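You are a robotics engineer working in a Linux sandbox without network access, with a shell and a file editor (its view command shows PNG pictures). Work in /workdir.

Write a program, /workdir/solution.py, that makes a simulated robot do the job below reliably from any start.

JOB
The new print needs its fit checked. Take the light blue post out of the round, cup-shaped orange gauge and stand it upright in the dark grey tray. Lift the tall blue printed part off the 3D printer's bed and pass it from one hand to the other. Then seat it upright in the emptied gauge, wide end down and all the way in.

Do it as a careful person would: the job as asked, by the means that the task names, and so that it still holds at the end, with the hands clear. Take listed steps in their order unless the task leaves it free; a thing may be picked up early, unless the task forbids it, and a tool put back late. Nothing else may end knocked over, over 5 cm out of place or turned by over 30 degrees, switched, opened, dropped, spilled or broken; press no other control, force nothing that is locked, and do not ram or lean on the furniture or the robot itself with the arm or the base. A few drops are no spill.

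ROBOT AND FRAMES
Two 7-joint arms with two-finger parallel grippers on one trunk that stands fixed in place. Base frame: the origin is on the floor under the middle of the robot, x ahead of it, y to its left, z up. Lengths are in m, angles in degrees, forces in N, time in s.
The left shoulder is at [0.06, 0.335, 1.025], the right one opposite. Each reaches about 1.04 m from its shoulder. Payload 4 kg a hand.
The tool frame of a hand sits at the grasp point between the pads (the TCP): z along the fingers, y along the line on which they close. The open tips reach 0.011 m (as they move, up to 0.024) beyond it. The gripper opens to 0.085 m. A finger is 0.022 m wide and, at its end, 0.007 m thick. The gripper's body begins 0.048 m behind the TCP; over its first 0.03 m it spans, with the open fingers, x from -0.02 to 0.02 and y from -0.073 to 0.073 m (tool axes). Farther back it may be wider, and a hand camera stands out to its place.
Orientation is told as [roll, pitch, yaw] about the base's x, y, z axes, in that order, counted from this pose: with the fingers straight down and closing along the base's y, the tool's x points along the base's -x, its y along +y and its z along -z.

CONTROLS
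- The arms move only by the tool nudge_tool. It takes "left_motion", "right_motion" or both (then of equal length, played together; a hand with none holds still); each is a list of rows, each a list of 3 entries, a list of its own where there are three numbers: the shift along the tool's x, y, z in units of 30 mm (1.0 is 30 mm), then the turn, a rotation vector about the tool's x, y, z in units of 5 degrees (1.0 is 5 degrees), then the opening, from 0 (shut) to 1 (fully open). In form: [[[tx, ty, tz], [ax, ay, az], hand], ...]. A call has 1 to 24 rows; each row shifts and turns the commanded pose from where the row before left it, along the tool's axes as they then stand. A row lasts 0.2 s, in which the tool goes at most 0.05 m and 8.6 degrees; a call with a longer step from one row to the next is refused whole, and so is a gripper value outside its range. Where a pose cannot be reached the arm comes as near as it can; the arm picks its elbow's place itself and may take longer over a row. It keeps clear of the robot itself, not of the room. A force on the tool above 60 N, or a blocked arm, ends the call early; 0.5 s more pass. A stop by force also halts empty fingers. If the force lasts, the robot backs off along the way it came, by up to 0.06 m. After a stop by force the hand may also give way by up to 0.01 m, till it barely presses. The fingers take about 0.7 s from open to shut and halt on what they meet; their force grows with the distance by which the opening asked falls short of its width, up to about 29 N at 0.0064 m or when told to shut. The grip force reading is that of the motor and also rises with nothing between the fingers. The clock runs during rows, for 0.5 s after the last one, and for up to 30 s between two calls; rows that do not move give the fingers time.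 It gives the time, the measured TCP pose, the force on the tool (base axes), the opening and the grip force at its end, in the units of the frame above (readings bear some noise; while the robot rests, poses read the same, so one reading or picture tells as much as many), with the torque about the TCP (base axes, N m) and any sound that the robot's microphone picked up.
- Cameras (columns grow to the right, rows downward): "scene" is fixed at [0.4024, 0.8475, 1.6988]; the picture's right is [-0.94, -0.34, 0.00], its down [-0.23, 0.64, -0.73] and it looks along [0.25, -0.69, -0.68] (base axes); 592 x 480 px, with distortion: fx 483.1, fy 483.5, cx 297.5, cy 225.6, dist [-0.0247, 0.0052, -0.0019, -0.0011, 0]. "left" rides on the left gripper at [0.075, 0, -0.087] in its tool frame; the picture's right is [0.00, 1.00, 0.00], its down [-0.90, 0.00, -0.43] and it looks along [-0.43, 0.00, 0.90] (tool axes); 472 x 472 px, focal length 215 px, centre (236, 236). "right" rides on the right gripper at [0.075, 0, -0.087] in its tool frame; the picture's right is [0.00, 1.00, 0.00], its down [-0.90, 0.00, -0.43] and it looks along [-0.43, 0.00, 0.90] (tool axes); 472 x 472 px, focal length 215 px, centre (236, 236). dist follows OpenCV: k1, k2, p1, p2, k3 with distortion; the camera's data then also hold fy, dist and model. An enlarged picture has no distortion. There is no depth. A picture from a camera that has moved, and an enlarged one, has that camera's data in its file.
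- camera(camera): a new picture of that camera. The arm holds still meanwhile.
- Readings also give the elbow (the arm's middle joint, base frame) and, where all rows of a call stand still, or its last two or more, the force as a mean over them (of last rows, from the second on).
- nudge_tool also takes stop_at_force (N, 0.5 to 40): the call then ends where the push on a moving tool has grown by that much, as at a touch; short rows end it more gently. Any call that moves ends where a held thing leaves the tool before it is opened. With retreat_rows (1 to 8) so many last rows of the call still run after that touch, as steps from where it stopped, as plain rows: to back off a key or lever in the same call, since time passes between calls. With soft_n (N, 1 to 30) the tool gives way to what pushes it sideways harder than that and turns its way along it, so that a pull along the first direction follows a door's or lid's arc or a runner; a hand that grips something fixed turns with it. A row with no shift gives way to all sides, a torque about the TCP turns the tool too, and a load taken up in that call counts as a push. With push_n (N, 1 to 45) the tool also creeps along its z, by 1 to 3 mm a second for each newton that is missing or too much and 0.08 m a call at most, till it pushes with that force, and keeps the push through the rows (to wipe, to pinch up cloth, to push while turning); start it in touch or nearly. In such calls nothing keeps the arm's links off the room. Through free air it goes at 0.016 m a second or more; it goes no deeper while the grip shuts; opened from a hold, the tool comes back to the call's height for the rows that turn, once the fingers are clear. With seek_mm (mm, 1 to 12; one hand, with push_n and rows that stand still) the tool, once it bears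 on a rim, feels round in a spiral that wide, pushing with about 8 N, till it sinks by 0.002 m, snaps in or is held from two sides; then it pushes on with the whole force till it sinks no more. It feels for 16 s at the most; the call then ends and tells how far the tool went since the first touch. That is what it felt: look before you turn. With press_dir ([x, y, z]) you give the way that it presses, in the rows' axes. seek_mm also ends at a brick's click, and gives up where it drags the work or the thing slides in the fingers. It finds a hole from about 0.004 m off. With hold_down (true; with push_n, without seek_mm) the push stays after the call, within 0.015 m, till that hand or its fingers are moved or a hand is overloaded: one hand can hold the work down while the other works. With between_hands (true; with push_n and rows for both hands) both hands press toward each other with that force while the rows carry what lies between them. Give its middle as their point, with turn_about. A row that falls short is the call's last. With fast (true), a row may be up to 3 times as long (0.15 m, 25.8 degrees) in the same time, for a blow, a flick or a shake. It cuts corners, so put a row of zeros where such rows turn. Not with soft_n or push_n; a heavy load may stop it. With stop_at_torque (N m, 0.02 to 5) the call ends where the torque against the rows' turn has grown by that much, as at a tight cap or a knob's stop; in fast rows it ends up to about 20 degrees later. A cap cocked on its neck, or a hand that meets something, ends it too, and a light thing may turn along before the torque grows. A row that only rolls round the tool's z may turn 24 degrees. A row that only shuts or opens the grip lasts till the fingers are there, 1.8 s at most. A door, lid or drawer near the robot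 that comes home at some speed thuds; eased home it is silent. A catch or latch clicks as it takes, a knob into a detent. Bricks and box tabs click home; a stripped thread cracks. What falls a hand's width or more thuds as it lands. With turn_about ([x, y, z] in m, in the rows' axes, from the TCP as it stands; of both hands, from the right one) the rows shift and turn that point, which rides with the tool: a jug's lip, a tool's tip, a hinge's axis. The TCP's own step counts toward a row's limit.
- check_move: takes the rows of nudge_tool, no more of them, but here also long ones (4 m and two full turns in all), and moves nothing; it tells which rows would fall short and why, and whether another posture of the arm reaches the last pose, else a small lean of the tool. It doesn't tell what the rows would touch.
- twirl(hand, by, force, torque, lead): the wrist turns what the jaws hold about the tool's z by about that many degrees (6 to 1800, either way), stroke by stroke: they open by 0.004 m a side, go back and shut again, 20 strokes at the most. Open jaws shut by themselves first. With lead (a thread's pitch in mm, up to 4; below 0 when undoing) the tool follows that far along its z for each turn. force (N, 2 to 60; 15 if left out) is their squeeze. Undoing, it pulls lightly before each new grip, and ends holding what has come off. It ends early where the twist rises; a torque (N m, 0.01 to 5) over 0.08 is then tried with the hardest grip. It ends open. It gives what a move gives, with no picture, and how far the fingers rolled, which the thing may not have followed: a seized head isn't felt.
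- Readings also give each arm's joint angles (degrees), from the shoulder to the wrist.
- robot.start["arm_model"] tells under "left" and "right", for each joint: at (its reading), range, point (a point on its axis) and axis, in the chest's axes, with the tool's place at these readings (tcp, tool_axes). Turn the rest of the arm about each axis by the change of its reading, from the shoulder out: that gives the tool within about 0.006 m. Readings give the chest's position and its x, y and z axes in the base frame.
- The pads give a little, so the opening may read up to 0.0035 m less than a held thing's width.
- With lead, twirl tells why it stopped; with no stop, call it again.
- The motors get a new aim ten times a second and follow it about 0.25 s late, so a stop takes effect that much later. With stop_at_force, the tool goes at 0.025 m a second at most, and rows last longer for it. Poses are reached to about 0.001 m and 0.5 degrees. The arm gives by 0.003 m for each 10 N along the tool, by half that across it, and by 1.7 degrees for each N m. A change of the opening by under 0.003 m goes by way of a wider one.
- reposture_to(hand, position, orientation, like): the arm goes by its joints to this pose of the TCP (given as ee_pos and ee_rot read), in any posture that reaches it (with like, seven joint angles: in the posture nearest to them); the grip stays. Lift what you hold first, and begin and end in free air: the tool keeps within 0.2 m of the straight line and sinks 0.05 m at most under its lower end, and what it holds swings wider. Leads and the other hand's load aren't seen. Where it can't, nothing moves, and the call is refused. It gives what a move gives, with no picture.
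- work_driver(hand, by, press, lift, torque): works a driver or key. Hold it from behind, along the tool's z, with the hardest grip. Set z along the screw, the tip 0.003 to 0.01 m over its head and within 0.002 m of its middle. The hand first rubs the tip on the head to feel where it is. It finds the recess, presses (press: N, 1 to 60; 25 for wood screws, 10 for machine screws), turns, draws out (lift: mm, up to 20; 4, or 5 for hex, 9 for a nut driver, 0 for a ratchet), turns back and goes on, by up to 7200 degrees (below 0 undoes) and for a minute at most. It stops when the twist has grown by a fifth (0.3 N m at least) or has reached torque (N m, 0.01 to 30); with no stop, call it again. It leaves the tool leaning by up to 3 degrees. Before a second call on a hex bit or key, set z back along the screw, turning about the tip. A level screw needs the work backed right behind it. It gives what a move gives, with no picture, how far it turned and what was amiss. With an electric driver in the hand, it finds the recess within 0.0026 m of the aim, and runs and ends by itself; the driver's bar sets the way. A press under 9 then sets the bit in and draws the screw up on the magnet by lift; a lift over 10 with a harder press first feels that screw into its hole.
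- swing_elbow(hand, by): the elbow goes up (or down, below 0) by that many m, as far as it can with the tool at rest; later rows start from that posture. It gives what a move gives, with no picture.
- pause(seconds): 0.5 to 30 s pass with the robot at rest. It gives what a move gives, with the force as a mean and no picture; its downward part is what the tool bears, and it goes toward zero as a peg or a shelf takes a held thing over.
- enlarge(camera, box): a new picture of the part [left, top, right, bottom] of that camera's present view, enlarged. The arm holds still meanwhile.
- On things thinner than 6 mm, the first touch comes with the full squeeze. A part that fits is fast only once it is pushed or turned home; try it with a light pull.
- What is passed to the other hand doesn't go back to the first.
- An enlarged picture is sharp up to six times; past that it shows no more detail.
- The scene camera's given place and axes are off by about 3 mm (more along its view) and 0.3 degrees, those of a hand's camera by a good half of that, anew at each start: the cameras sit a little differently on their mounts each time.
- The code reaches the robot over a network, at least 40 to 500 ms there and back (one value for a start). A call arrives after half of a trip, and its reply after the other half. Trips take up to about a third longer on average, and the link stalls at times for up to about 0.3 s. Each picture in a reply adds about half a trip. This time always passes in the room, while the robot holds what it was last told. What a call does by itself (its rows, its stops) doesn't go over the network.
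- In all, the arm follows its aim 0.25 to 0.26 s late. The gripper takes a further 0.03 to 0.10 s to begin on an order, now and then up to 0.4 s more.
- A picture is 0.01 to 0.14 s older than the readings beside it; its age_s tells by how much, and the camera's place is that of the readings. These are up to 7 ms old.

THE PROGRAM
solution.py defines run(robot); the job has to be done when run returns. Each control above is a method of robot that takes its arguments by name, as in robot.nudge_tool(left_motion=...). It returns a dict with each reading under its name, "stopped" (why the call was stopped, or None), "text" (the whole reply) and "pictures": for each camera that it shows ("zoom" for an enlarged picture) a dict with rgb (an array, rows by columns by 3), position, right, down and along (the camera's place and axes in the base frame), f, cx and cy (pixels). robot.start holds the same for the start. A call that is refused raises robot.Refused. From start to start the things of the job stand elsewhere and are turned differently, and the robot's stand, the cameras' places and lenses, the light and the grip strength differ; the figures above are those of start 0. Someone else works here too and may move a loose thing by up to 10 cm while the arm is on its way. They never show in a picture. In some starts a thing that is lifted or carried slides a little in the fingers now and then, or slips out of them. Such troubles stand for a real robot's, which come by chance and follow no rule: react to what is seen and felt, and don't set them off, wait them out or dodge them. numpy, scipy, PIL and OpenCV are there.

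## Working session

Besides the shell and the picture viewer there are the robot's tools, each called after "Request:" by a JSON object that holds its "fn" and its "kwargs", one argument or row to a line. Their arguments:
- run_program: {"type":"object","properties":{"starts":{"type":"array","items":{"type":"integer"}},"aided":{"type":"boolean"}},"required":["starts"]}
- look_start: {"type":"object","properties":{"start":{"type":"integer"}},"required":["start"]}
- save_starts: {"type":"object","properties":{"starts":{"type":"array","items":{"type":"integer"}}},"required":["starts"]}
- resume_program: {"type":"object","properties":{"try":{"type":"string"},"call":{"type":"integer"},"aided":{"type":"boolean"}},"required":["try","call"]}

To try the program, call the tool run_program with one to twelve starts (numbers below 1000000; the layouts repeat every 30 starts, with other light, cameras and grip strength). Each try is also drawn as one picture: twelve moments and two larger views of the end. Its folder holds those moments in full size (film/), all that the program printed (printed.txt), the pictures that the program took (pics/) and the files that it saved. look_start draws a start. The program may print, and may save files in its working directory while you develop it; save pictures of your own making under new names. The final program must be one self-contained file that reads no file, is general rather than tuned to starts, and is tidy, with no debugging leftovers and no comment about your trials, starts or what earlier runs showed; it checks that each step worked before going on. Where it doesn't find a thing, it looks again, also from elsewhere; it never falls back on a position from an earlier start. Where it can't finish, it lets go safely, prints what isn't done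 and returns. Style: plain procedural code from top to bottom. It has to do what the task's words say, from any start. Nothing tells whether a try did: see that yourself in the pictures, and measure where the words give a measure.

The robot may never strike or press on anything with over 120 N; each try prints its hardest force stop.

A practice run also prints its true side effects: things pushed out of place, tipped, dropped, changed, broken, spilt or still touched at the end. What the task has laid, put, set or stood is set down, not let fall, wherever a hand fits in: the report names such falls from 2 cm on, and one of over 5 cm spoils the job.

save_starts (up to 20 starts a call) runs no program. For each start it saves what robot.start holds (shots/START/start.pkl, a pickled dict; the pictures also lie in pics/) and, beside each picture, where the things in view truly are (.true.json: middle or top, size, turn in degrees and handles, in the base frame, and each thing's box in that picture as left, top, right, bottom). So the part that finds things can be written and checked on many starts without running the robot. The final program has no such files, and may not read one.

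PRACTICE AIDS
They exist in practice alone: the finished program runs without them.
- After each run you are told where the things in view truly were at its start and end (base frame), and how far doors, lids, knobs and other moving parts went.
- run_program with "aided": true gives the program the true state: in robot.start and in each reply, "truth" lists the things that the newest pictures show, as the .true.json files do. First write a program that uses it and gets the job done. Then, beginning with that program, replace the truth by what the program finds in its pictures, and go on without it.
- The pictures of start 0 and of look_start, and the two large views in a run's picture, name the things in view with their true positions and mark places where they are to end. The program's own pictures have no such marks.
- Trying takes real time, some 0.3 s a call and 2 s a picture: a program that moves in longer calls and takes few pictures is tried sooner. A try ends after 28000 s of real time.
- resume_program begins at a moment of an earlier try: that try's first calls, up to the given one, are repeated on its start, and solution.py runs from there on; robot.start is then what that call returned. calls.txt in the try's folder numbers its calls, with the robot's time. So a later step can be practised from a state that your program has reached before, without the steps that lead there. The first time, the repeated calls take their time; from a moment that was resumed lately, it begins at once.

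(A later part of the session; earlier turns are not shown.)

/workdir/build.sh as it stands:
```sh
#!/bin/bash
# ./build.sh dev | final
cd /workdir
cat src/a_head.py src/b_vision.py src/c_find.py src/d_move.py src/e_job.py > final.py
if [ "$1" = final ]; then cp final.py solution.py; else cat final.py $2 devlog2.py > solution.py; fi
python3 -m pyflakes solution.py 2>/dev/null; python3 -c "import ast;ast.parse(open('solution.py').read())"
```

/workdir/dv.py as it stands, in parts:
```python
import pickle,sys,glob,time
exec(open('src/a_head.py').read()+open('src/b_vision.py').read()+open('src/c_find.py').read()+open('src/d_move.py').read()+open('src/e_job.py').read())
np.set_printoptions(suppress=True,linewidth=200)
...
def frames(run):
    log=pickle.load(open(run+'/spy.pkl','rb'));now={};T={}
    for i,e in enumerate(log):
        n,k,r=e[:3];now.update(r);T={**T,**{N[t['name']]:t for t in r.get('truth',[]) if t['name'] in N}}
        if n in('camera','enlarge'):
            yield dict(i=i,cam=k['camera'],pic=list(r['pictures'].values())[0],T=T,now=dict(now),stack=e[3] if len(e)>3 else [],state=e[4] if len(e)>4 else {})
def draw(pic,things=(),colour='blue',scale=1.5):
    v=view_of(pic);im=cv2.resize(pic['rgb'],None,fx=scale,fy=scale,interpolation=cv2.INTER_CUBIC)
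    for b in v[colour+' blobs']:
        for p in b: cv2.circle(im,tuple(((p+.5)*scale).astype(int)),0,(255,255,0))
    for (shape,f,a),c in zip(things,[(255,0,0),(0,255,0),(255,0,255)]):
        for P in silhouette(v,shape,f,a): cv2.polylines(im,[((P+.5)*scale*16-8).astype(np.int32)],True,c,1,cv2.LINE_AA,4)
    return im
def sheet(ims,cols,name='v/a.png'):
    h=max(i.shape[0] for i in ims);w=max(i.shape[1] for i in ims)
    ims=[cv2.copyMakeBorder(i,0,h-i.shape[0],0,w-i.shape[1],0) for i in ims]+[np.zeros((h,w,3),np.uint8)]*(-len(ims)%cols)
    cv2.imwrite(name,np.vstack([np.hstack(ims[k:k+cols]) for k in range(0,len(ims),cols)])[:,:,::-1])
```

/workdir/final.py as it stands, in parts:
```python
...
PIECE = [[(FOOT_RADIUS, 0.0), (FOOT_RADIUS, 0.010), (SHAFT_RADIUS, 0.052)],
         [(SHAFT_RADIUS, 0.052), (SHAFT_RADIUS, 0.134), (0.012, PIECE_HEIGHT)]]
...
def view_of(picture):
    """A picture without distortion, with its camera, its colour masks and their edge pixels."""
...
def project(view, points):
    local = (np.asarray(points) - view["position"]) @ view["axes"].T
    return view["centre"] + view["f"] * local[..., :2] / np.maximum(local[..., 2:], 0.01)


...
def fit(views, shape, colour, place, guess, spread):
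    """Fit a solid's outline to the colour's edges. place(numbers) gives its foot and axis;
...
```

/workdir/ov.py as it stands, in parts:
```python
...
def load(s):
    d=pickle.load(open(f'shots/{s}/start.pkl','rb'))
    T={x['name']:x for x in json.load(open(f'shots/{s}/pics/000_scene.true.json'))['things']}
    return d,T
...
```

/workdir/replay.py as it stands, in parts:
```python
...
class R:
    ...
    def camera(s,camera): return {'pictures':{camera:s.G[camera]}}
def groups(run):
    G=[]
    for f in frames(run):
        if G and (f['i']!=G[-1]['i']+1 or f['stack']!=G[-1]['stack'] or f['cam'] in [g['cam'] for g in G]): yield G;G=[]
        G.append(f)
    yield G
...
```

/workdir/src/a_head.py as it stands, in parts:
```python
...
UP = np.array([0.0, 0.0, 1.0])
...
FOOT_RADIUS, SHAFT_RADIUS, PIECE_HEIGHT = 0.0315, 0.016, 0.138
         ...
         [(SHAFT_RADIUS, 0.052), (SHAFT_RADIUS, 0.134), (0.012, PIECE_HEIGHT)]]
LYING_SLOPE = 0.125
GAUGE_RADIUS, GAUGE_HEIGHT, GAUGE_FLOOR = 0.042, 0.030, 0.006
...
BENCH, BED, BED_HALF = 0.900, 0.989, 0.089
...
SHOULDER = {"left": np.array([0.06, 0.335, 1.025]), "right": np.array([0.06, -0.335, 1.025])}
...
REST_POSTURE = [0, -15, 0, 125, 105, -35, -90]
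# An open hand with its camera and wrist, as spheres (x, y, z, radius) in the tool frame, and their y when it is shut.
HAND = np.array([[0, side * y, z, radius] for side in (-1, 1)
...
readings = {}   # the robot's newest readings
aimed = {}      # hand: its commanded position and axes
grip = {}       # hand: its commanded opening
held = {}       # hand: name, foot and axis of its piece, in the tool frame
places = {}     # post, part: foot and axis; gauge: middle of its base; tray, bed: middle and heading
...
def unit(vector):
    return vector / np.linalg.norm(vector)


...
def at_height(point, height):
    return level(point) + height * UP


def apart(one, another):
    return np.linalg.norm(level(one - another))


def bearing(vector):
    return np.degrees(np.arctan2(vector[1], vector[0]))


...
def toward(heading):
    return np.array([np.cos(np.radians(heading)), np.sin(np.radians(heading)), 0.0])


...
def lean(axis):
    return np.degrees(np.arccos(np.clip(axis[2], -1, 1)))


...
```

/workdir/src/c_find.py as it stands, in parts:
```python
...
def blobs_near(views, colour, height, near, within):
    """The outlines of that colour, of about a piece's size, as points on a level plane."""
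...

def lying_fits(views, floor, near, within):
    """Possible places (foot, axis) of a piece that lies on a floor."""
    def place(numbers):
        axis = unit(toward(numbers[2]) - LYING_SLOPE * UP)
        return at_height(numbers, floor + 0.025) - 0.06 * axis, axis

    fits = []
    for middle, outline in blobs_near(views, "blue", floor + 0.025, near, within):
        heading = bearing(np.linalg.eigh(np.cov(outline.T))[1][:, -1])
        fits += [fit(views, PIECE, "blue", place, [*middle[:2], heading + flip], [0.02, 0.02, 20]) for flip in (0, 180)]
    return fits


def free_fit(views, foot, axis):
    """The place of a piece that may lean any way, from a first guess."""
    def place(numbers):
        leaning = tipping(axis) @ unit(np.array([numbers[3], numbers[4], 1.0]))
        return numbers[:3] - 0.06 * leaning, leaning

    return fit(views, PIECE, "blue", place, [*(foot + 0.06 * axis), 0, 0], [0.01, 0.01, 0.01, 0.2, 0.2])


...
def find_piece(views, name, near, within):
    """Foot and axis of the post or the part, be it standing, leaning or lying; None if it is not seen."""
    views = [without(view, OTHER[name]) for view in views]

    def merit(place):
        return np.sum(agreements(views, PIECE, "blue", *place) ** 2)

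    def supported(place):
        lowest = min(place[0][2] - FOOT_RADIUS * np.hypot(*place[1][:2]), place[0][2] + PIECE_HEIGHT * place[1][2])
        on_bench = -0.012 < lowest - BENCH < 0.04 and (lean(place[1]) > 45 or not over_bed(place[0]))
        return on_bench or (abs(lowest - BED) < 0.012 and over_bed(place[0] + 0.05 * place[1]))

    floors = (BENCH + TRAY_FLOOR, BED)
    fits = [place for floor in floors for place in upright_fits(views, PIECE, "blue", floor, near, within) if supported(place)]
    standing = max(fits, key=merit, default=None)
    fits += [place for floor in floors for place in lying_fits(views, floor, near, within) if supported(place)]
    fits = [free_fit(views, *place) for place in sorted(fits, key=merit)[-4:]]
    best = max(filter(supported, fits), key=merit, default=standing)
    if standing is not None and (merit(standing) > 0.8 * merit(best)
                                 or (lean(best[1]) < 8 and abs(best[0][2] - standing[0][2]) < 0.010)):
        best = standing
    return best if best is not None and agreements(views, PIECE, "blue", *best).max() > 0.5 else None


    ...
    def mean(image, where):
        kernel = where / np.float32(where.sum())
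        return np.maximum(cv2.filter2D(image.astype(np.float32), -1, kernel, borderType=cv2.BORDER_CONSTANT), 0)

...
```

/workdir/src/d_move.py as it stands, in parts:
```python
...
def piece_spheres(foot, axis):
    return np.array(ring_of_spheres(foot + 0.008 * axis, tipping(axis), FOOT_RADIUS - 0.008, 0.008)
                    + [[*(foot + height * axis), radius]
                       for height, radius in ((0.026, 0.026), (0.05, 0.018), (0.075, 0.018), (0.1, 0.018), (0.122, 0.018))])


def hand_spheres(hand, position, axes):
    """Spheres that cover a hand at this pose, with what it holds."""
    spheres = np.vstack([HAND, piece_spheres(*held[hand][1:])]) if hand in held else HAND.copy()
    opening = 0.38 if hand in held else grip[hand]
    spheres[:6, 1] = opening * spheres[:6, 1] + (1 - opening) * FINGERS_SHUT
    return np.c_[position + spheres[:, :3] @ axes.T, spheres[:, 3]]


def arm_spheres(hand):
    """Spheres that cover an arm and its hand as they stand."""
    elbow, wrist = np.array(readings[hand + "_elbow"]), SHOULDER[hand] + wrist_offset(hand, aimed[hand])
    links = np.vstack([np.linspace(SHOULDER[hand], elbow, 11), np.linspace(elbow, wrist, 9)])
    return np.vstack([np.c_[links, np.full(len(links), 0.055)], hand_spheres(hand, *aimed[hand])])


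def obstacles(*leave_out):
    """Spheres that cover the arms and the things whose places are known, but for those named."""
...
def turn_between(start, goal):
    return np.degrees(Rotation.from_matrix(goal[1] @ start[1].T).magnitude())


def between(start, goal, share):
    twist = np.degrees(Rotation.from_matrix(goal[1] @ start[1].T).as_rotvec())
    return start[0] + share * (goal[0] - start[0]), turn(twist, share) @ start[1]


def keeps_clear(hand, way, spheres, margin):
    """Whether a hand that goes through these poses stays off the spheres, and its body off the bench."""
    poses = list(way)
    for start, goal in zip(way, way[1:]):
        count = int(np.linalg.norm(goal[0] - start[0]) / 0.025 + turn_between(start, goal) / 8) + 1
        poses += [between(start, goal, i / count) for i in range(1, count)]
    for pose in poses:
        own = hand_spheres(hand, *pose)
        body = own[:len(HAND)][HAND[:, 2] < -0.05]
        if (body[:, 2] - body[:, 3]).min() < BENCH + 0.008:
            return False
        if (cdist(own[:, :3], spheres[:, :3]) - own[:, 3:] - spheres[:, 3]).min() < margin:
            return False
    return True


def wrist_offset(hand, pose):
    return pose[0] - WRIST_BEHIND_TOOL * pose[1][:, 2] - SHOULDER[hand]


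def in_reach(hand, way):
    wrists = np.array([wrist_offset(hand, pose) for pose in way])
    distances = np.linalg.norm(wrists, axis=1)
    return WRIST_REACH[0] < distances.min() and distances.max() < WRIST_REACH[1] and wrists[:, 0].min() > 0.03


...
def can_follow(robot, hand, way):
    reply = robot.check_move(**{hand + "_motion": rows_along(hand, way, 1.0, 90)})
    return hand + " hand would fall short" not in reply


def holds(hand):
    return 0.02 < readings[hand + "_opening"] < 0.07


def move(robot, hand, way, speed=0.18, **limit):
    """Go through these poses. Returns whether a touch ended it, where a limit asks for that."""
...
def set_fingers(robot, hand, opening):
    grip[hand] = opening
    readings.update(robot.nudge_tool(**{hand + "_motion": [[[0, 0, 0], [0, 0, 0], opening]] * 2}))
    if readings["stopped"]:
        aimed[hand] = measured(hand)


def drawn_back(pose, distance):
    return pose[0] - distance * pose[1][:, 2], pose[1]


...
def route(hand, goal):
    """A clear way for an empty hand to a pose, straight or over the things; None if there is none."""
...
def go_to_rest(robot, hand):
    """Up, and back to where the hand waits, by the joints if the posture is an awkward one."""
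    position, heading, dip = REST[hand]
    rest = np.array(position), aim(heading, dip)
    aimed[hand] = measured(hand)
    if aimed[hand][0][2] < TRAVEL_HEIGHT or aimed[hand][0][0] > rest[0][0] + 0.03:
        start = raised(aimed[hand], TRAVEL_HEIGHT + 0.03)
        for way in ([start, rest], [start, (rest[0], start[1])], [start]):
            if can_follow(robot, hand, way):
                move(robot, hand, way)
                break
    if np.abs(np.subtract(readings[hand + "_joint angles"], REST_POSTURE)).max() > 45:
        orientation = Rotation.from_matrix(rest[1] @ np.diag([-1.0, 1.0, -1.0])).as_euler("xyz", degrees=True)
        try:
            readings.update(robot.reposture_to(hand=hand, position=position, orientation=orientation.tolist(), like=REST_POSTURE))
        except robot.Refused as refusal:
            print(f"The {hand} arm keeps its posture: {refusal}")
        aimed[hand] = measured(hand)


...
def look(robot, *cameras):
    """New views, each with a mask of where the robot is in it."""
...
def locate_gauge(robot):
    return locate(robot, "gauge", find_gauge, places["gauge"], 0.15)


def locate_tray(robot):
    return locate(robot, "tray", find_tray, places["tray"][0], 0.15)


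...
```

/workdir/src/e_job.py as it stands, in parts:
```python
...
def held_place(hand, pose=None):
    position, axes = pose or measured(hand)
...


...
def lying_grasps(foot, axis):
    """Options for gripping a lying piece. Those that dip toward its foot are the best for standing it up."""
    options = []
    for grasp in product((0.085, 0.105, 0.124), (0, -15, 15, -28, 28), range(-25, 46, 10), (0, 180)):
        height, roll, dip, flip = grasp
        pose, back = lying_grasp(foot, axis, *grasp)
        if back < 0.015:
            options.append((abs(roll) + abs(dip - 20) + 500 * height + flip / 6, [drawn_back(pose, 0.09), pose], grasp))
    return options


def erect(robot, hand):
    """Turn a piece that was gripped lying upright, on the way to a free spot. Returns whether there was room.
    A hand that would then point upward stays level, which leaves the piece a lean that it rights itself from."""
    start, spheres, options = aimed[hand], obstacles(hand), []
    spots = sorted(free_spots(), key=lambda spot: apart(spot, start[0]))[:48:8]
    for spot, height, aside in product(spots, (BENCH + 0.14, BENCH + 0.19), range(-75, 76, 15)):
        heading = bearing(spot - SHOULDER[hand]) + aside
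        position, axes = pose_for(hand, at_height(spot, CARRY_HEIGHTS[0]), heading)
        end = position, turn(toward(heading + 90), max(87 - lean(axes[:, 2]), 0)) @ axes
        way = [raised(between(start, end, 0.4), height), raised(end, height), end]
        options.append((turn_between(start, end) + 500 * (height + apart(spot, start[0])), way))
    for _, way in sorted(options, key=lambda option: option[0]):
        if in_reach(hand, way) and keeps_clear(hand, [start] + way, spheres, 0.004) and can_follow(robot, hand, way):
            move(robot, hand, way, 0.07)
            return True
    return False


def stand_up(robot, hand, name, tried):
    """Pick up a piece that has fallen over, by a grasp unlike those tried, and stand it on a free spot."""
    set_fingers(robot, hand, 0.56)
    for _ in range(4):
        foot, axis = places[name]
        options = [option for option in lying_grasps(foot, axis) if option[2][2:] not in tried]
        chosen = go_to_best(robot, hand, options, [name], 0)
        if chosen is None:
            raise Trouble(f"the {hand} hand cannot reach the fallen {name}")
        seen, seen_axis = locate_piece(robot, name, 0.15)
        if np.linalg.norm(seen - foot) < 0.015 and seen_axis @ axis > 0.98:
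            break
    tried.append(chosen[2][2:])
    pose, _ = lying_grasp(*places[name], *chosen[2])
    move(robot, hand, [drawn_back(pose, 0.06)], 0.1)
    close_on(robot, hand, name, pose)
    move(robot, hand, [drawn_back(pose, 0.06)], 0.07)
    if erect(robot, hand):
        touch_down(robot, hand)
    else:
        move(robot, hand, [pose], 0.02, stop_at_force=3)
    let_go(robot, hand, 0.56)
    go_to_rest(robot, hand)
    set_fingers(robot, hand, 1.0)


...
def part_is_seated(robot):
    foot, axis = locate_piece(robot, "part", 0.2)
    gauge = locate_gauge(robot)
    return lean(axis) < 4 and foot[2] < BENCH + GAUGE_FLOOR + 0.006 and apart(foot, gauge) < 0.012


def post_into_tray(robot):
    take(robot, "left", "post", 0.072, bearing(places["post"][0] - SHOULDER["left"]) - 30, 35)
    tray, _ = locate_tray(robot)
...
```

```bash
cd /workdir && python3 - <<'E'
s=open('src/d_move.py').read()
a=s.index('def hand_spheres(');b=s.index('def arm_spheres(')
s=s[:a]+'''def hand_spheres(hand, position, axes, with_load=True):
    """Spheres that cover a hand at this pose, with what it holds."""
    opening = 0.38 if hand in held else grip[hand]
    spheres = [opening * FINGERS_OPEN + (1 - opening) * FINGERS_SHUT, HAND_BODY]
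    if with_load and hand in held:
        spheres.append(piece_spheres(*held[hand][1:]))
    spheres = np.vstack(spheres)
    return np.c_[position + spheres[:, :3] @ axes.T, spheres[:, 3]]


'''+s[b:]
a=s.index('def keeps_clear(');b=s.index('def wrist_offset(')
s=s[:a]+'''def poses_along(way):
    poses = list(way)
    for start, goal in zip(way, way[1:]):
        count = int(np.linalg.norm(goal[0] - start[0]) / 0.025 + turn_between(start, goal) / 8) + 1
        poses += [between(start, goal, i / count) for i in range(1, count)]
    return poses


def keeps_clear(hand, way, spheres, margin, with_load=True):
    """Whether a hand that goes through these poses stays off the spheres, and its body off the bench."""
    for position, axes in poses_along(way):
        if (position[2] + HAND_BODY[:, :3] @ axes[2] - HAND_BODY[:, 3]).min() < BENCH + 0.008:
            return False
        own = hand_spheres(hand, position, axes, with_load)
        if (cdist(own[:, :3], spheres[:, :3]) - own[:, 3:] - spheres[:, 3]).min() < margin:
            return False
    return True


'''+s[b:]
s=s.replace('[wrist_offset(hand, pose) for pose in way]','[wrist_offset(hand, pose) for pose in poses_along(way)]')
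open('src/d_move.py','w').write(s)
s=open('src/a_head.py').read()
a=s.index('# An open hand with');b=s.index('OTHER =')
s=s[:a]+'''# A hand as spheres (x, y, z, radius) in the tool frame: its fingers, and its body with the wrist and the camera.
FINGERS_OPEN = np.array([[0, side * y, z, radius] for side in (-1, 1)
                         for y, z, radius in ((0.046, 0.0, 0.013), (0.050, -0.028, 0.017), (0.051, -0.060, 0.022))])
FINGERS_SHUT = np.array([[0, side * y, z, radius] for side in (-1, 1)
                         for y, z, radius in ((0.004, 0.015, 0.013), (0.018, -0.020, 0.017), (0.040, -0.060, 0.022))])
HAND_BODY = np.array([[0, 0, -z, 0.043 + 0.03 * z] for z in (0.10, 0.14, 0.18, 0.22, 0.26, 0.30, 0.34)]
                     + [[0.075, 0, -0.105, 0.032], [0.05, 0, -0.16, 0.035]])
'''+s[b:]
open('src/a_head.py','w').write(s)
s=open('src/e_job.py').read()
s=s.replace('product((0.085, 0.105, 0.124), (0, -15, 15, -28, 28), range(-25, 46, 10), (0, 180))','product((0.072, 0.088, 0.105, 0.124), range(-60, 61, 15), range(-25, 46, 10), (0, 180))')
s=s.replace('''        if back < 0.015:
            options.append((abs(roll) + abs(dip - 20) + 500 * height + flip / 6, [drawn_back(pose, 0.09), pose], grasp))
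''','''        if back < 0.015 and (dip > 20 or (flip == 0 and height > 0.08)):
            cost = abs(roll) + abs(dip - 20) + 500 * abs(height - 0.09) + flip / 6
            options.append((cost, [drawn_back(pose, 0.09), pose], grasp))
''')
s=s.replace('''        if in_reach(hand, way) and keeps_clear(hand, [start] + way, spheres, 0.004) and can_follow(robot, hand, way):
            move(robot, hand, way, 0.07)
            return True
''','''        landing = way[-1][0] - (held_place(hand, way[-1])[0][2] - BENCH) * UP, way[-1][1]
        leaving = [landing, drawn_back(landing, 0.10)]
        if (in_reach(hand, [start] + way + leaving) and keeps_clear(hand, leaving, spheres, 0.008, with_load=False)
                and keeps_clear(hand, [start] + way, spheres, 0.004) and can_follow(robot, hand, way + leaving)):
            move(robot, hand, way, 0.07)
            return True
''')
s=s.replace('''    set_fingers(robot, hand, 0.56)
    for _ in range(4):
        foot, axis = places[name]
        options''','''    locate_gauge(robot)
    locate_tray(robot)
    set_fingers(robot, hand, 0.56)
    for _ in range(4):
        foot, axis = places[name]
        options''').replace('np.linalg.norm(seen - foot) < 0.015 and seen_axis @ axis > 0.98','np.linalg.norm(seen + 0.09 * seen_axis - foot - 0.09 * axis) < 0.005 and seen_axis @ axis > 0.98')
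open('src/e_job.py','w').write(s)
E
cat > t5.py <<'E'
exec(open('dv.py').read())
import collections
run=sys.argv[1];log=pickle.load(open(run+'/spy.pkl','rb'));now={}
for e in log[:int(sys.argv[2])+1]: now.update(e[2])
st=e[4]
for d,k in((places,'places'),(held,'held'),(aimed,'aimed'),(grip,'grip')): d.clear();d.update(st[k])
readings.update(now);foot,axis=places['part'];hand='left';grip[hand]=.56
print(run,foot.round(3),'axis hd',round(bearing(axis)),'lean',round(lean(axis)),'from shoulder',round(bearing(foot-SHOULDER[hand])),round(apart(foot,SHOULDER[hand]),2))
sp=obstacles(hand,'part');c=collections.Counter();ok=[]
for cost,way,g in sorted(lying_grasps(foot,axis),key=lambda o:o[0]):
    r='reach' if not in_reach(hand,way) else 'clear' if not keeps_clear(hand,way,sp,0) else 'route' if route(hand,way[0]) is None else 'OK';c[r]+=1
    if r=='OK': ok.append(g)
print(c,ok[:8])
E
python3 t5.py runs/019_start50 214;python3 t5.py runs/019_start51 309
```

```text
runs/019_start50 [0.793 0.126 0.939] axis hd -76 lean 79 from shoulder -16 0.76
Counter({'reach': 297, 'clear': 54}) []
runs/019_start51 [0.746 0.219 0.932] axis hd 94 lean 95 from shoulder -10 0.7
Counter({'reach': 71, 'clear': 23, 'OK': 17}) [(0.105, -15, 15, 0), (0.105, -15, 25, 0), (0.124, -15, 15, 0), (0.124, -15, 25, 0), (0.105, -15, 5, 0), (0.105, -15, 35, 0), (0.124, -15, 5, 0), (0.105, -15, -5, 0)]
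```

```bash
cd /workdir && python3 trace.py runs/019_start50 205 235 | cut -c1-150 | grep -v go_to_rest | head -14; cat > t4.py <<'E'
exec(open('dv.py').read())
F=[f for f in frames('runs/019_start50') if 211<=f['i']<=213];ims=[]
log=pickle.load(open('runs/019_start50/spy.pkl','rb'));pl=log[214][4]['places']['part']
for f in F:
    v=view_of(f['pic']);c=np.clip(project(v,pl[0]+.06*pl[1]).astype(int),60,410);im=draw(f['pic'],[(PIECE,*pl)],'blue',4);ims.append(im[4*(c[1]-60):4*(c[1]+60),4*(c[0]-60):4*(c[0]+60)])
sheet(ims,3)
E
python3 t4.py
```

```text
205 set_fingers l [811,68,1008] o 85 F [0,1,1] q    
206  l [742,78,1079] o 85 F [0,1,-1] q    
       part~[-36,61,5]/0v56
       part~[-5,-20,-13]/79v56
214 take>stand_up>set_fingers l [470,270,1170] o 48 F [-1,0,0] q    
215 clear_hands>let_go>set_fingers l [470,270,1170] o 85 F [0,0,0] q    
216 clear_hands>let_go l [391,306,1219] o 85 F [0,0,0] q    
       part~[-5,-23,-12]/78v56
220 take>stand_up>set_fingers l [392,306,1219] o 48 F [1,0,0] q    
221 clear_hands>let_go>set_fingers l [392,306,1219] o 85 F [0,0,-1] q    
222 clear_hands>let_go l [313,343,1270] o 85 F [0,0,0] q    
       part~[-5,-23,-12]/78v56
226 take>stand_up>set_fingers l [313,343,1270] o 48 F [0,1,0] q    
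227 clear_hands>let_go>set_fingers l [313,343,1270] o 85 F [0,0,0] q    
```

View /workdir/v/a.png

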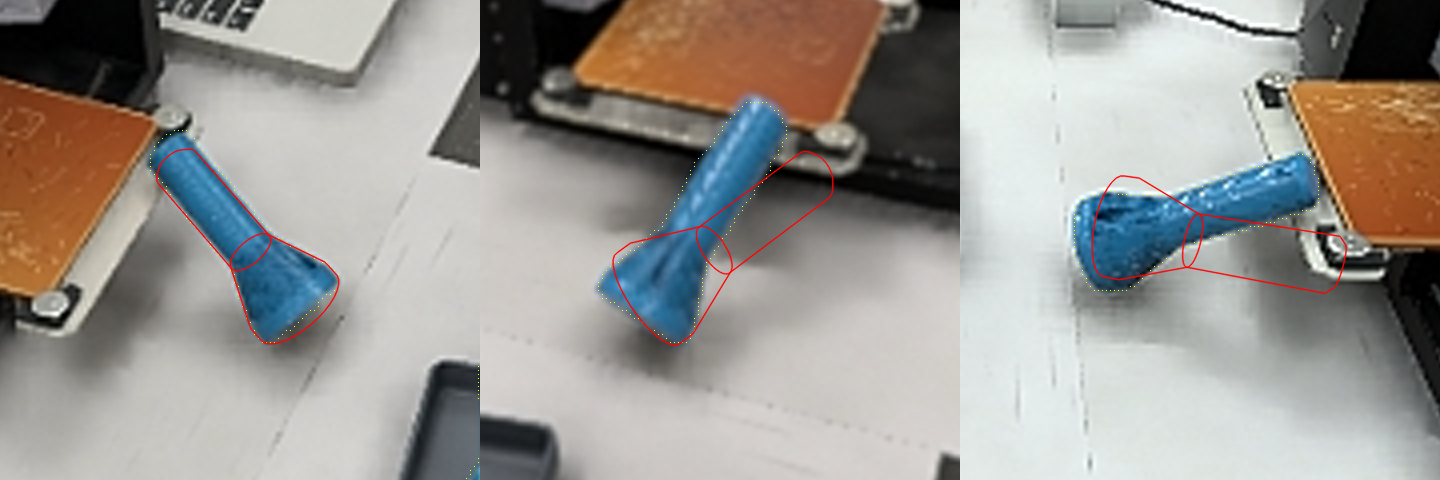

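```bash
cd /workdir && python3 - <<'E'
s=open('src/c_find.py').read() if 'def lying_fits' in open('src/c_find.py').read() else None
s=open('src/c_find.py').read()
a=s.index('def lying_fits(');b=s.index('def free_fit(')
s=s[:a]+'''def lying_fits(views, floor, slope, near, within):
    """Possible places (foot, axis) of a piece whose foot lies on a floor and whose shaft rises at this slope."""
    height = floor + (FOOT_RADIUS + 0.06 * slope) / np.hypot(1, slope)

    def place(numbers):
        axis = unit(toward(numbers[2]) + slope * UP)
        return at_height(numbers, height) - 0.06 * axis, axis

    fits = []
    for middle, outline in blobs_near(views, "blue", height, near, within):
        heading = bearing(np.linalg.eigh(np.cov(outline.T))[1][:, -1])
        fits += [fit(views, PIECE, "blue", place, [*middle[:2], heading + flip], [0.02, 0.02, 20]) for flip in (0, 180)]
    return fits


'''+s[b:]
s=s.replace('''    fits += [place for floor in floors for place in lying_fits(views, floor, near, within) if supported(place)]
''','''    for floor, slope in ((BENCH, LYING_SLOPE), (BENCH, PROPPED_SLOPE), (BED, LYING_SLOPE)):
        fits += filter(supported, lying_fits(views, floor, slope, near, within))
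''')
open('src/c_find.py','w').write(s)
s=open('src/a_head.py').read()
s=s.replace('LYING_SLOPE = 0.125','LYING_SLOPE, PROPPED_SLOPE = -0.125, 0.6')
open('src/a_head.py','w').write(s)
s=open('src/d_move.py').read()
s=s.replace('''    if np.abs(np.subtract(readings[hand + "_joint angles"], REST_POSTURE)).max() > 45:
''','''    if np.abs(np.subtract(readings[hand + "_joint angles"], REST_POSTURE)).max() > 45 or apart(aimed[hand][0], rest[0]) > 0.05:
''')
open('src/d_move.py','w').write(s)
E
grep -n "def lying_fits\|LYING_SLOPE" src/*.py; cat > t7.py <<'E'
import sys,os
sys.argv=[sys.argv[0],'new']+sys.argv[1:]
exec(open('replay.py').read().split('def one(')[0])
def one(run):
    out=[]
    for G in groups(run):
        f=G[-1];T=f['T']
        if 'locate_piece' not in f['stack'] or 'part' not in T or T['part']['tilt']<20: continue
        for d,k in((places,'places'),(held,'held'),(aimed,'aimed'),(grip,'grip')): d.clear();d.update(G[0]['state'][k])
        readings.update(f['now']);t=time.time()
        p=find_piece(look(R(G),*[g['cam'] for g in G]),'part',places['part'][0],.3)
        out.append((run[-2:],G[0]['i'],T['part']['tilt'],None if p is None else (round(1000*np.linalg.norm(p[0]+.069*p[1]-T['part']['centre'])),round(lean(p[1])-T['part']['tilt'])),time.time()-t))
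    return out
from multiprocessing import Pool
res=sum(Pool(2).map(one,sys.argv[2:],1),[])
print(len(res),'time',np.mean([r[4] for r in res]).round(1),[r[:4] for r in res if r[3] is None or r[3][0]>6 or abs(r[3][1])>5])
E
python3 t7.py runs/019_* runs/017_*
```

```text
src/a_head.py:18:LYING_SLOPE, PROPPED_SLOPE = -0.125, 0.6
src/c_find.py:27:def lying_fits(views, floor, slope, near, within):
src/c_find.py:81:    for floor, slope in ((BENCH, LYING_SLOPE), (BENCH, PROPPED_SLOPE), (BED, LYING_SLOPE)):
75 time 2.1 [('33', 236, 97, (7, -2)), ('50', 83, 97, (7, 0)), ('50', 90, 97, (9, -2)), ('50', 108, 97, (8, 0))]
```

```bash
cd /workdir && sed -i "s/^SEED=1/SEED=2/; s/^HANDS=.*/HANDS=['left']*5+['right']*2/" x_lay.py; ./build.sh dev x_lay.py
```

```text
(no output)
```

Request:
{"fn": "run_program", "kwargs": {
  "starts": [35,41,46,49,50],
  "aided": true
}}

```text
start 35: the program ran to its end; ended at 193 s after 142 calls; force stops 0; side effects: none; picture: runs/020_start35/film.png
truly, at the start (base frame, m): light blue printed post middle [0.603, 0.25, 0.975], turned 45.0 degrees; finished parts tray middle [0.913, 0.504, 0.914], turned 56.0 degrees; blue printed part middle [0.917, 0.021, 1.058], turned 45.0 degrees; orange flange gauge middle [0.603, 0.249, 0.915], turned 45.0 degrees; near touch panel middle [0.294, 0.579, 0.919], turned 49.0 degrees; laptop middle [0.598, -0.26, 0.91], turned 45.0 degrees; rubber stamp middle [0.3, -0.378, 0.939], turned 45.0 degrees
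truly, at the end (base frame, m): light blue printed post middle [0.905, 0.5, 0.973], turned 75.0 degrees; finished parts tray middle [0.913, 0.504, 0.914], turned 56.0 degrees; blue printed part middle [0.894, 0.228, 0.924], turned 146.0 degrees; orange flange gauge middle [0.604, 0.25, 0.915], turned 45.0 degrees; laptop middle [0.598, -0.26, 0.91], turned 45.0 degrees; rubber stamp middle [0.3, -0.378, 0.939], turned 45.0 degrees; near touch panel middle [0.294, 0.579, 0.919], turned 49.0 degrees
truly, parts that move: print bed slides from 0 (shut) to 170 (open) mm: 0 at the start, 0 to 0 on the way, 0 at the end; bed cable chain slides from 0 (shut) to 85 (open) mm: 0 at the start, 0 to 0 on the way, 0 at the end; gantry cable chain slides from 0 (shut) to 85 (open) mm: 0 at the start, 0 to 0 on the way, 0 at the end; left airtight box clip turns from 0 (shut) to 95 (open) degrees: 0 at the start, 0 to 0 on the way, 0 at the end; print head slides from 0 (shut) to 110 (open) mm: 0 at the start, 0 to 0 on the way, 0 at the end; printer gantry slides from 0 (shut) to 168 (open) mm: 0 at the start, 0 to 0.1 on the way, 0.1 at the end; head cable chain slides from 0 (shut) to 55 (open) mm: 0 at the start, 0 to 0 on the way, 0 at the end
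[142] 91 l out0.16 side-0.13 tilt97 FAIL ['the left hand cannot reach the fallen part'] 4

start 41: the program ran to its end; ended at 638 s after 421 calls; force stops 0; side effects: none; picture: runs/020_start41/film.png
truly, at the start (base frame, m): light blue printed post middle [0.621, 0.267, 0.975], turned 45.0 degrees; finished parts tray middle [0.729, 0.408, 0.914], turned -179.0 degrees; blue printed part middle [0.917, 0.021, 1.058], turned 45.0 degrees; orange flange gauge middle [0.621, 0.267, 0.915], turned 45.0 degrees; near touch panel middle [0.294, 0.579, 0.919], turned 49.0 degrees; laptop middle [0.598, -0.26, 0.91], turned 45.0 degrees; rubber stamp middle [0.3, -0.378, 0.939], turned 45.0 degrees
truly, at the end (base frame, m): light blue printed post middle [0.728, 0.41, 0.973], turned 68.0 degrees; finished parts tray middle [0.729, 0.408, 0.914], turned -179.0 degrees; blue printed part middle [0.861, 0.206, 0.924], turned -67.0 degrees; orange flange gauge middle [0.619, 0.268, 0.915], turned 45.0 degrees; laptop middle [0.598, -0.26, 0.91], turned 45.0 degrees; rubber stamp middle [0.3, -0.378, 0.939], turned 45.0 degrees; near touch panel middle [0.294, 0.579, 0.919], turned 49.0 degrees
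truly, parts that move: print bed slides from 0 (shut) to 170 (open) mm: 0 at the start, 0 to 0 on the way, 0 at the end; gantry cable chain slides from 0 (shut) to 85 (open) mm: 0 at the start, 0 to 0.1 on the way, 0.1 at the end; bed cable chain slides from 0 (shut) to 85 (open) mm: 0 at the start, 0 to 0 on the way, 0 at the end; left airtight box clip turns from 0 (shut) to 95 (open) degrees: 0 at the start, 0 to 0 on the way, 0 at the end; print head slides from 0 (shut) to 110 (open) mm: 0 at the start, 0 to 0 on the way, 0 at the end; printer gantry slides from 0 (shut) to 168 (open) mm: 0 at the start, 0 to 0.1 on the way, 0.1 at the end; head cable chain slides from 0 (shut) to 55 (open) mm: 0 at the start, 0 to 0 on the way, 0 at the end
[127] 83 l out0.16 side0.08 tilt97 ok  
[174] 136 l out0.17 side0.03 tilt58 ok  
[268] 183 l out0.33 side0.08 tilt97 ok  
[316] 277 l out0.25 side0.07 tilt97 ok  
[362] 324 l out0.16 side0.01 tilt56 ok  
[421] 370 r out0.16 side-0.10 tilt97 FAIL ['the right hand cannot reach the fallen part'] 4

start 46: the program ran to its end; ended at 182 s after 195 calls; force stops 0; side effects: none; picture: runs/020_start46/film.png
truly, at the start (base frame, m): light blue printed post middle [0.534, 0.252, 0.975], turned 45.0 degrees; finished parts tray middle [0.797, 0.49, 0.914], turned 122.0 degrees; blue printed part middle [0.882, 0.056, 1.058], turned 45.0 degrees; orange flange gauge middle [0.535, 0.252, 0.915], turned 45.0 degrees; laptop middle [0.562, -0.225, 0.91], turned 45.0 degrees; near touch panel middle [0.259, 0.615, 0.919], turned 49.0 degrees; rubber stamp middle [0.265, -0.343, 0.939], turned 45.0 degrees
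truly, at the end (base frame, m): light blue printed post middle [0.794, 0.487, 0.973], turned 73.0 degrees; finished parts tray middle [0.797, 0.49, 0.914], turned 122.0 degrees; blue printed part middle [0.841, 0.287, 0.924], turned 126.0 degrees; orange flange gauge middle [0.534, 0.251, 0.915], turned 45.0 degrees; laptop middle [0.562, -0.225, 0.91], turned 45.0 degrees; rubber stamp middle [0.265, -0.343, 0.939], turned 45.0 degrees; laptop lid middle [0.715, -0.378, 1.026], turned to 128.1 degrees (shut 0.0, open 135.0); job card middle [0.375, -0.431, 0.901], turned 135.0 degrees
truly, parts that move: laptop lid turns from 0 (shut) to 135 (open) degrees: 128.1 at the start, 128.1 to 128.1 on the way, 128.1 at the end; print bed slides from 0 (shut) to 170 (open) mm: 0 at the start, 0 to 0 on the way, 0 at the end; left airtight box clip turns from 0 (shut) to 95 (open) degrees: 0 at the start, 0 to 0 on the way, 0 at the end; gantry cable chain slides from 0 (shut) to 85 (open) mm: 0 at the start, 0 to 0 on the way, 0 at the end; bed cable chain slides from 0 (shut) to 85 (open) mm: 0 at the start, 0 to 0 on the way, 0 at the end; print head slides from 0 (shut) to 110 (open) mm: 0 at the start, 0 to 0 on the way, 0 at the end; printer gantry slides from 0 (shut) to 168 (open) mm: 0 at the start, 0 to 0.1 on the way, 0.1 at the end; head cable chain slides from 0 (shut) to 55 (open) mm: 0 at the start, 0 to 0 on the way, 0 at the end
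[83] drop the part slipped out of the left hand
[128] 89 l out0.24 side0.18 tilt102 ok  
[195] 136 l out0.18 side-0.14 tilt97 FAIL ['the left hand cannot reach the fallen part'] 4

start 49: the program ran to its end; ended at 474 s after 363 calls; force stops 0; side effects: none; picture: runs/020_start49/film.png
truly, at the start (base frame, m): light blue printed post middle [0.655, 0.23, 0.975], turned 45.0 degrees; finished parts tray middle [0.691, 0.535, 0.914], turned 67.0 degrees; blue printed part middle [0.988, 0.021, 1.058], turned 45.0 degrees; orange flange gauge middle [0.655, 0.23, 0.915], turned 45.0 degrees; near touch panel middle [0.365, 0.579, 0.919], turned 49.0 degrees; rubber stamp middle [0.371, -0.378, 0.939], turned 45.0 degrees; laptop middle [0.668, -0.26, 0.91], turned 45.0 degrees
truly, at the end (base frame, m): light blue printed post middle [0.695, 0.541, 0.973], turned 80.0 degrees; finished parts tray middle [0.691, 0.535, 0.914], turned 67.0 degrees; blue printed part middle [0.807, 0.238, 0.924], turned -56.0 degrees; orange flange gauge middle [0.656, 0.23, 0.915], turned 45.0 degrees; laptop middle [0.668, -0.26, 0.91], turned 45.0 degrees; rubber stamp middle [0.371, -0.378, 0.939], turned 45.0 degrees; near touch panel middle [0.365, 0.579, 0.919], turned 49.0 degrees
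truly, parts that move: print bed slides from 0 (shut) to 170 (open) mm: 0 at the start, 0 to 0 on the way, 0 at the end; left airtight box clip turns from 0 (shut) to 95 (open) degrees: 0 at the start, 0 to 0 on the way, 0 at the end; near touch panel stop button slides from 0 (shut) to 5 (open) mm: -0 at the start, -0 to -0 on the way, -0 at the end; right airtight box clip turns from 0 (shut) to 95 (open) degrees: 0 at the start, 0 to 0 on the way, 0 at the end; far touch panel stop button slides from 0 (shut) to 5 (open) mm: -0 at the start, -0 to -0 on the way, -0 at the end; gantry cable chain slides from 0 (shut) to 85 (open) mm: 0 at the start, 0 to 0 on the way, 0 at the end; print head slides from 0 (shut) to 110 (open) mm: 0 at the start, 0 to 0 on the way, 0 at the end; printer gantry slides from 0 (shut) to 168 (open) mm: 0 at the start, 0 to 0.1 on the way, 0.1 at the end
[105] 95 l out0.23 side-0.01 tilt0 ok  
[153] 114 l out0.21 side0.12 tilt97 ok  
[204] 162 l out0.30 side0.10 tilt97 ok  
[256] 213 l out0.25 side0.08 tilt97 ok ['the part slipped out of the left hand'] 1
[304] 265 l out0.30 side0.10 tilt97 ok  
[306] drop the part slipped out of the left hand
[363] 312 r out0.27 side-0.04 tilt97 FAIL ['the right hand cannot reach the fallen part'] 4

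start 50: the program ran to its end; ended at 422 s after 359 calls; force stops 0; side effects: none; picture: runs/020_start50/film.png
truly, at the start (base frame, m): light blue printed post middle [0.596, 0.172, 0.975], turned 45.0 degrees; finished parts tray middle [0.745, 0.289, 0.914], turned 65.0 degrees; blue printed part middle [0.952, -0.015, 1.058], turned 45.0 degrees; orange flange gauge middle [0.596, 0.172, 0.915], turned 45.0 degrees; near touch panel middle [0.329, 0.544, 0.919], turned 49.0 degrees
truly, at the end (base frame, m): light blue printed post middle [0.74, 0.292, 0.973], turned 68.0 degrees; finished parts tray middle [0.745, 0.289, 0.914], turned 65.0 degrees; blue printed part middle [0.915, 0.125, 0.924], turned -111.0 degrees; orange flange gauge middle [0.595, 0.171, 0.915], turned 45.0 degrees; laptop middle [0.633, -0.296, 0.91], turned 45.0 degrees; near touch panel middle [0.329, 0.544, 0.919], turned 49.0 degrees; rubber stamp middle [0.336, -0.414, 0.939], turned 45.0 degrees
truly, parts that move: print bed slides from 0 (shut) to 170 (open) mm: 0 at the start, 0 to 0.3 on the way, 0.3 at the end; left airtight box clip turns from 0 (shut) to 95 (open) degrees: 0 at the start, 0 to 0 on the way, 0 at the end; gantry cable chain slides from 0 (shut) to 85 (open) mm: 0 at the start, 0 to 0.1 on the way, 0.1 at the end; bed cable chain slides from 0 (shut) to 85 (open) mm: 0 at the start, 0 to 0.1 on the way, 0.1 at the end; print head slides from 0 (shut) to 110 (open) mm: 0 at the start, 0 to 0 on the way, 0 at the end; printer gantry slides from 0 (shut) to 168 (open) mm: 0 at the start, 0 to 0.1 on the way, 0.1 at the end; head cable chain slides from 0 (shut) to 55 (open) mm: 0 at the start, 0 to 0 on the way, 0 at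 the end
[128] 83 l out0.18 side0.04 tilt97 ok  
[176] 137 l out0.29 side0.11 tilt97 ok  
[252] 185 l out0.15 side0.01 tilt54 ok  
[299] 261 l out0.16 side-0.01 tilt60 ok  
[359] 308 l out0.11 side-0.08 tilt97 FAIL ['the left hand cannot reach the fallen part'] 4
```

```bash
cd /workdir && cat > x_moved.py <<'E'

import sys as _s
_locate=locate;_fired=set();_rng=[]
def locate(robot,name,finder,near,within):
    p=_locate(robot,name,finder,near,within)
    if not _rng: _rng.append(np.random.default_rng(int(1e4*abs(robot.start['left_ee_pos'][0]+7*robot.start['right_ee_pos'][1]))))
    caller=_s._getframe(2).f_code.co_name;key=(name,caller)
    if key in (('post','take'),('part','take'),('tray','post_into_tray'),('gauge','seat_part')) and key not in _fired:
        _fired.add(key);a=_rng[0].uniform(0,360);d=_rng[0].uniform(.04,.1)*toward(a)
        if name=='part': d*=.55
        if name=='post':
            d=np.linalg.norm(d)*toward(_rng[0].uniform(-150,-30) if _rng[0].random()<.7 else 150);places['gauge']=places['gauge']+d
        p=p+d if name=='gauge' else (p[0]+d,p[1]);places[name]=p;print(name,np.round(1000*d[:2]))
    return p
E
./build.sh dev x_moved.py; ls shots | wc -l; sed -n 1,40p t2.py
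```

```text
40
import time
from ov import load
exec(open('src/a_head.py').read()+open('src/b_vision.py').read()+open('src/c_find.py').read().replace('    return tray\n','    globals()["BEST"]=best\n    return tray\n'))
mid=np.array([.7,.2,0])
for s in range(40):
    d,T=load(s);t0=time.time();places.clear()
    vs=[view_of(d['pictures'][c]) for c in ('scene','left','right')]
    def e(x,n): return None if x is None else np.round(1000*(x-T[n]['centre'])[:2]).astype(int) if n in T else '?'
    g=places['gauge']=find_gauge(vs,mid,.6)
    b=find_bed(vs)
    places['bed']=b or (np.array(T['blue printed part']['centre']),135)
    p=places['post']=find_piece(vs,'post',g,.05)
    q=b and find_piece(vs,'part',b[0],.12)
    t=find_tray(vs,mid,.45)
    print(s,'post',e(p[0],'light blue printed post'),round(lean(p[1])),'part',q and (e(q[0],'blue printed part'),round(lean(q[1]))),'tray',np.round(BEST,2),t and e(t[0],'finished parts tray'),'bed',b and (e(b[0],'blue printed part'),round(b[1])),round(time.time()-t0,1))
```

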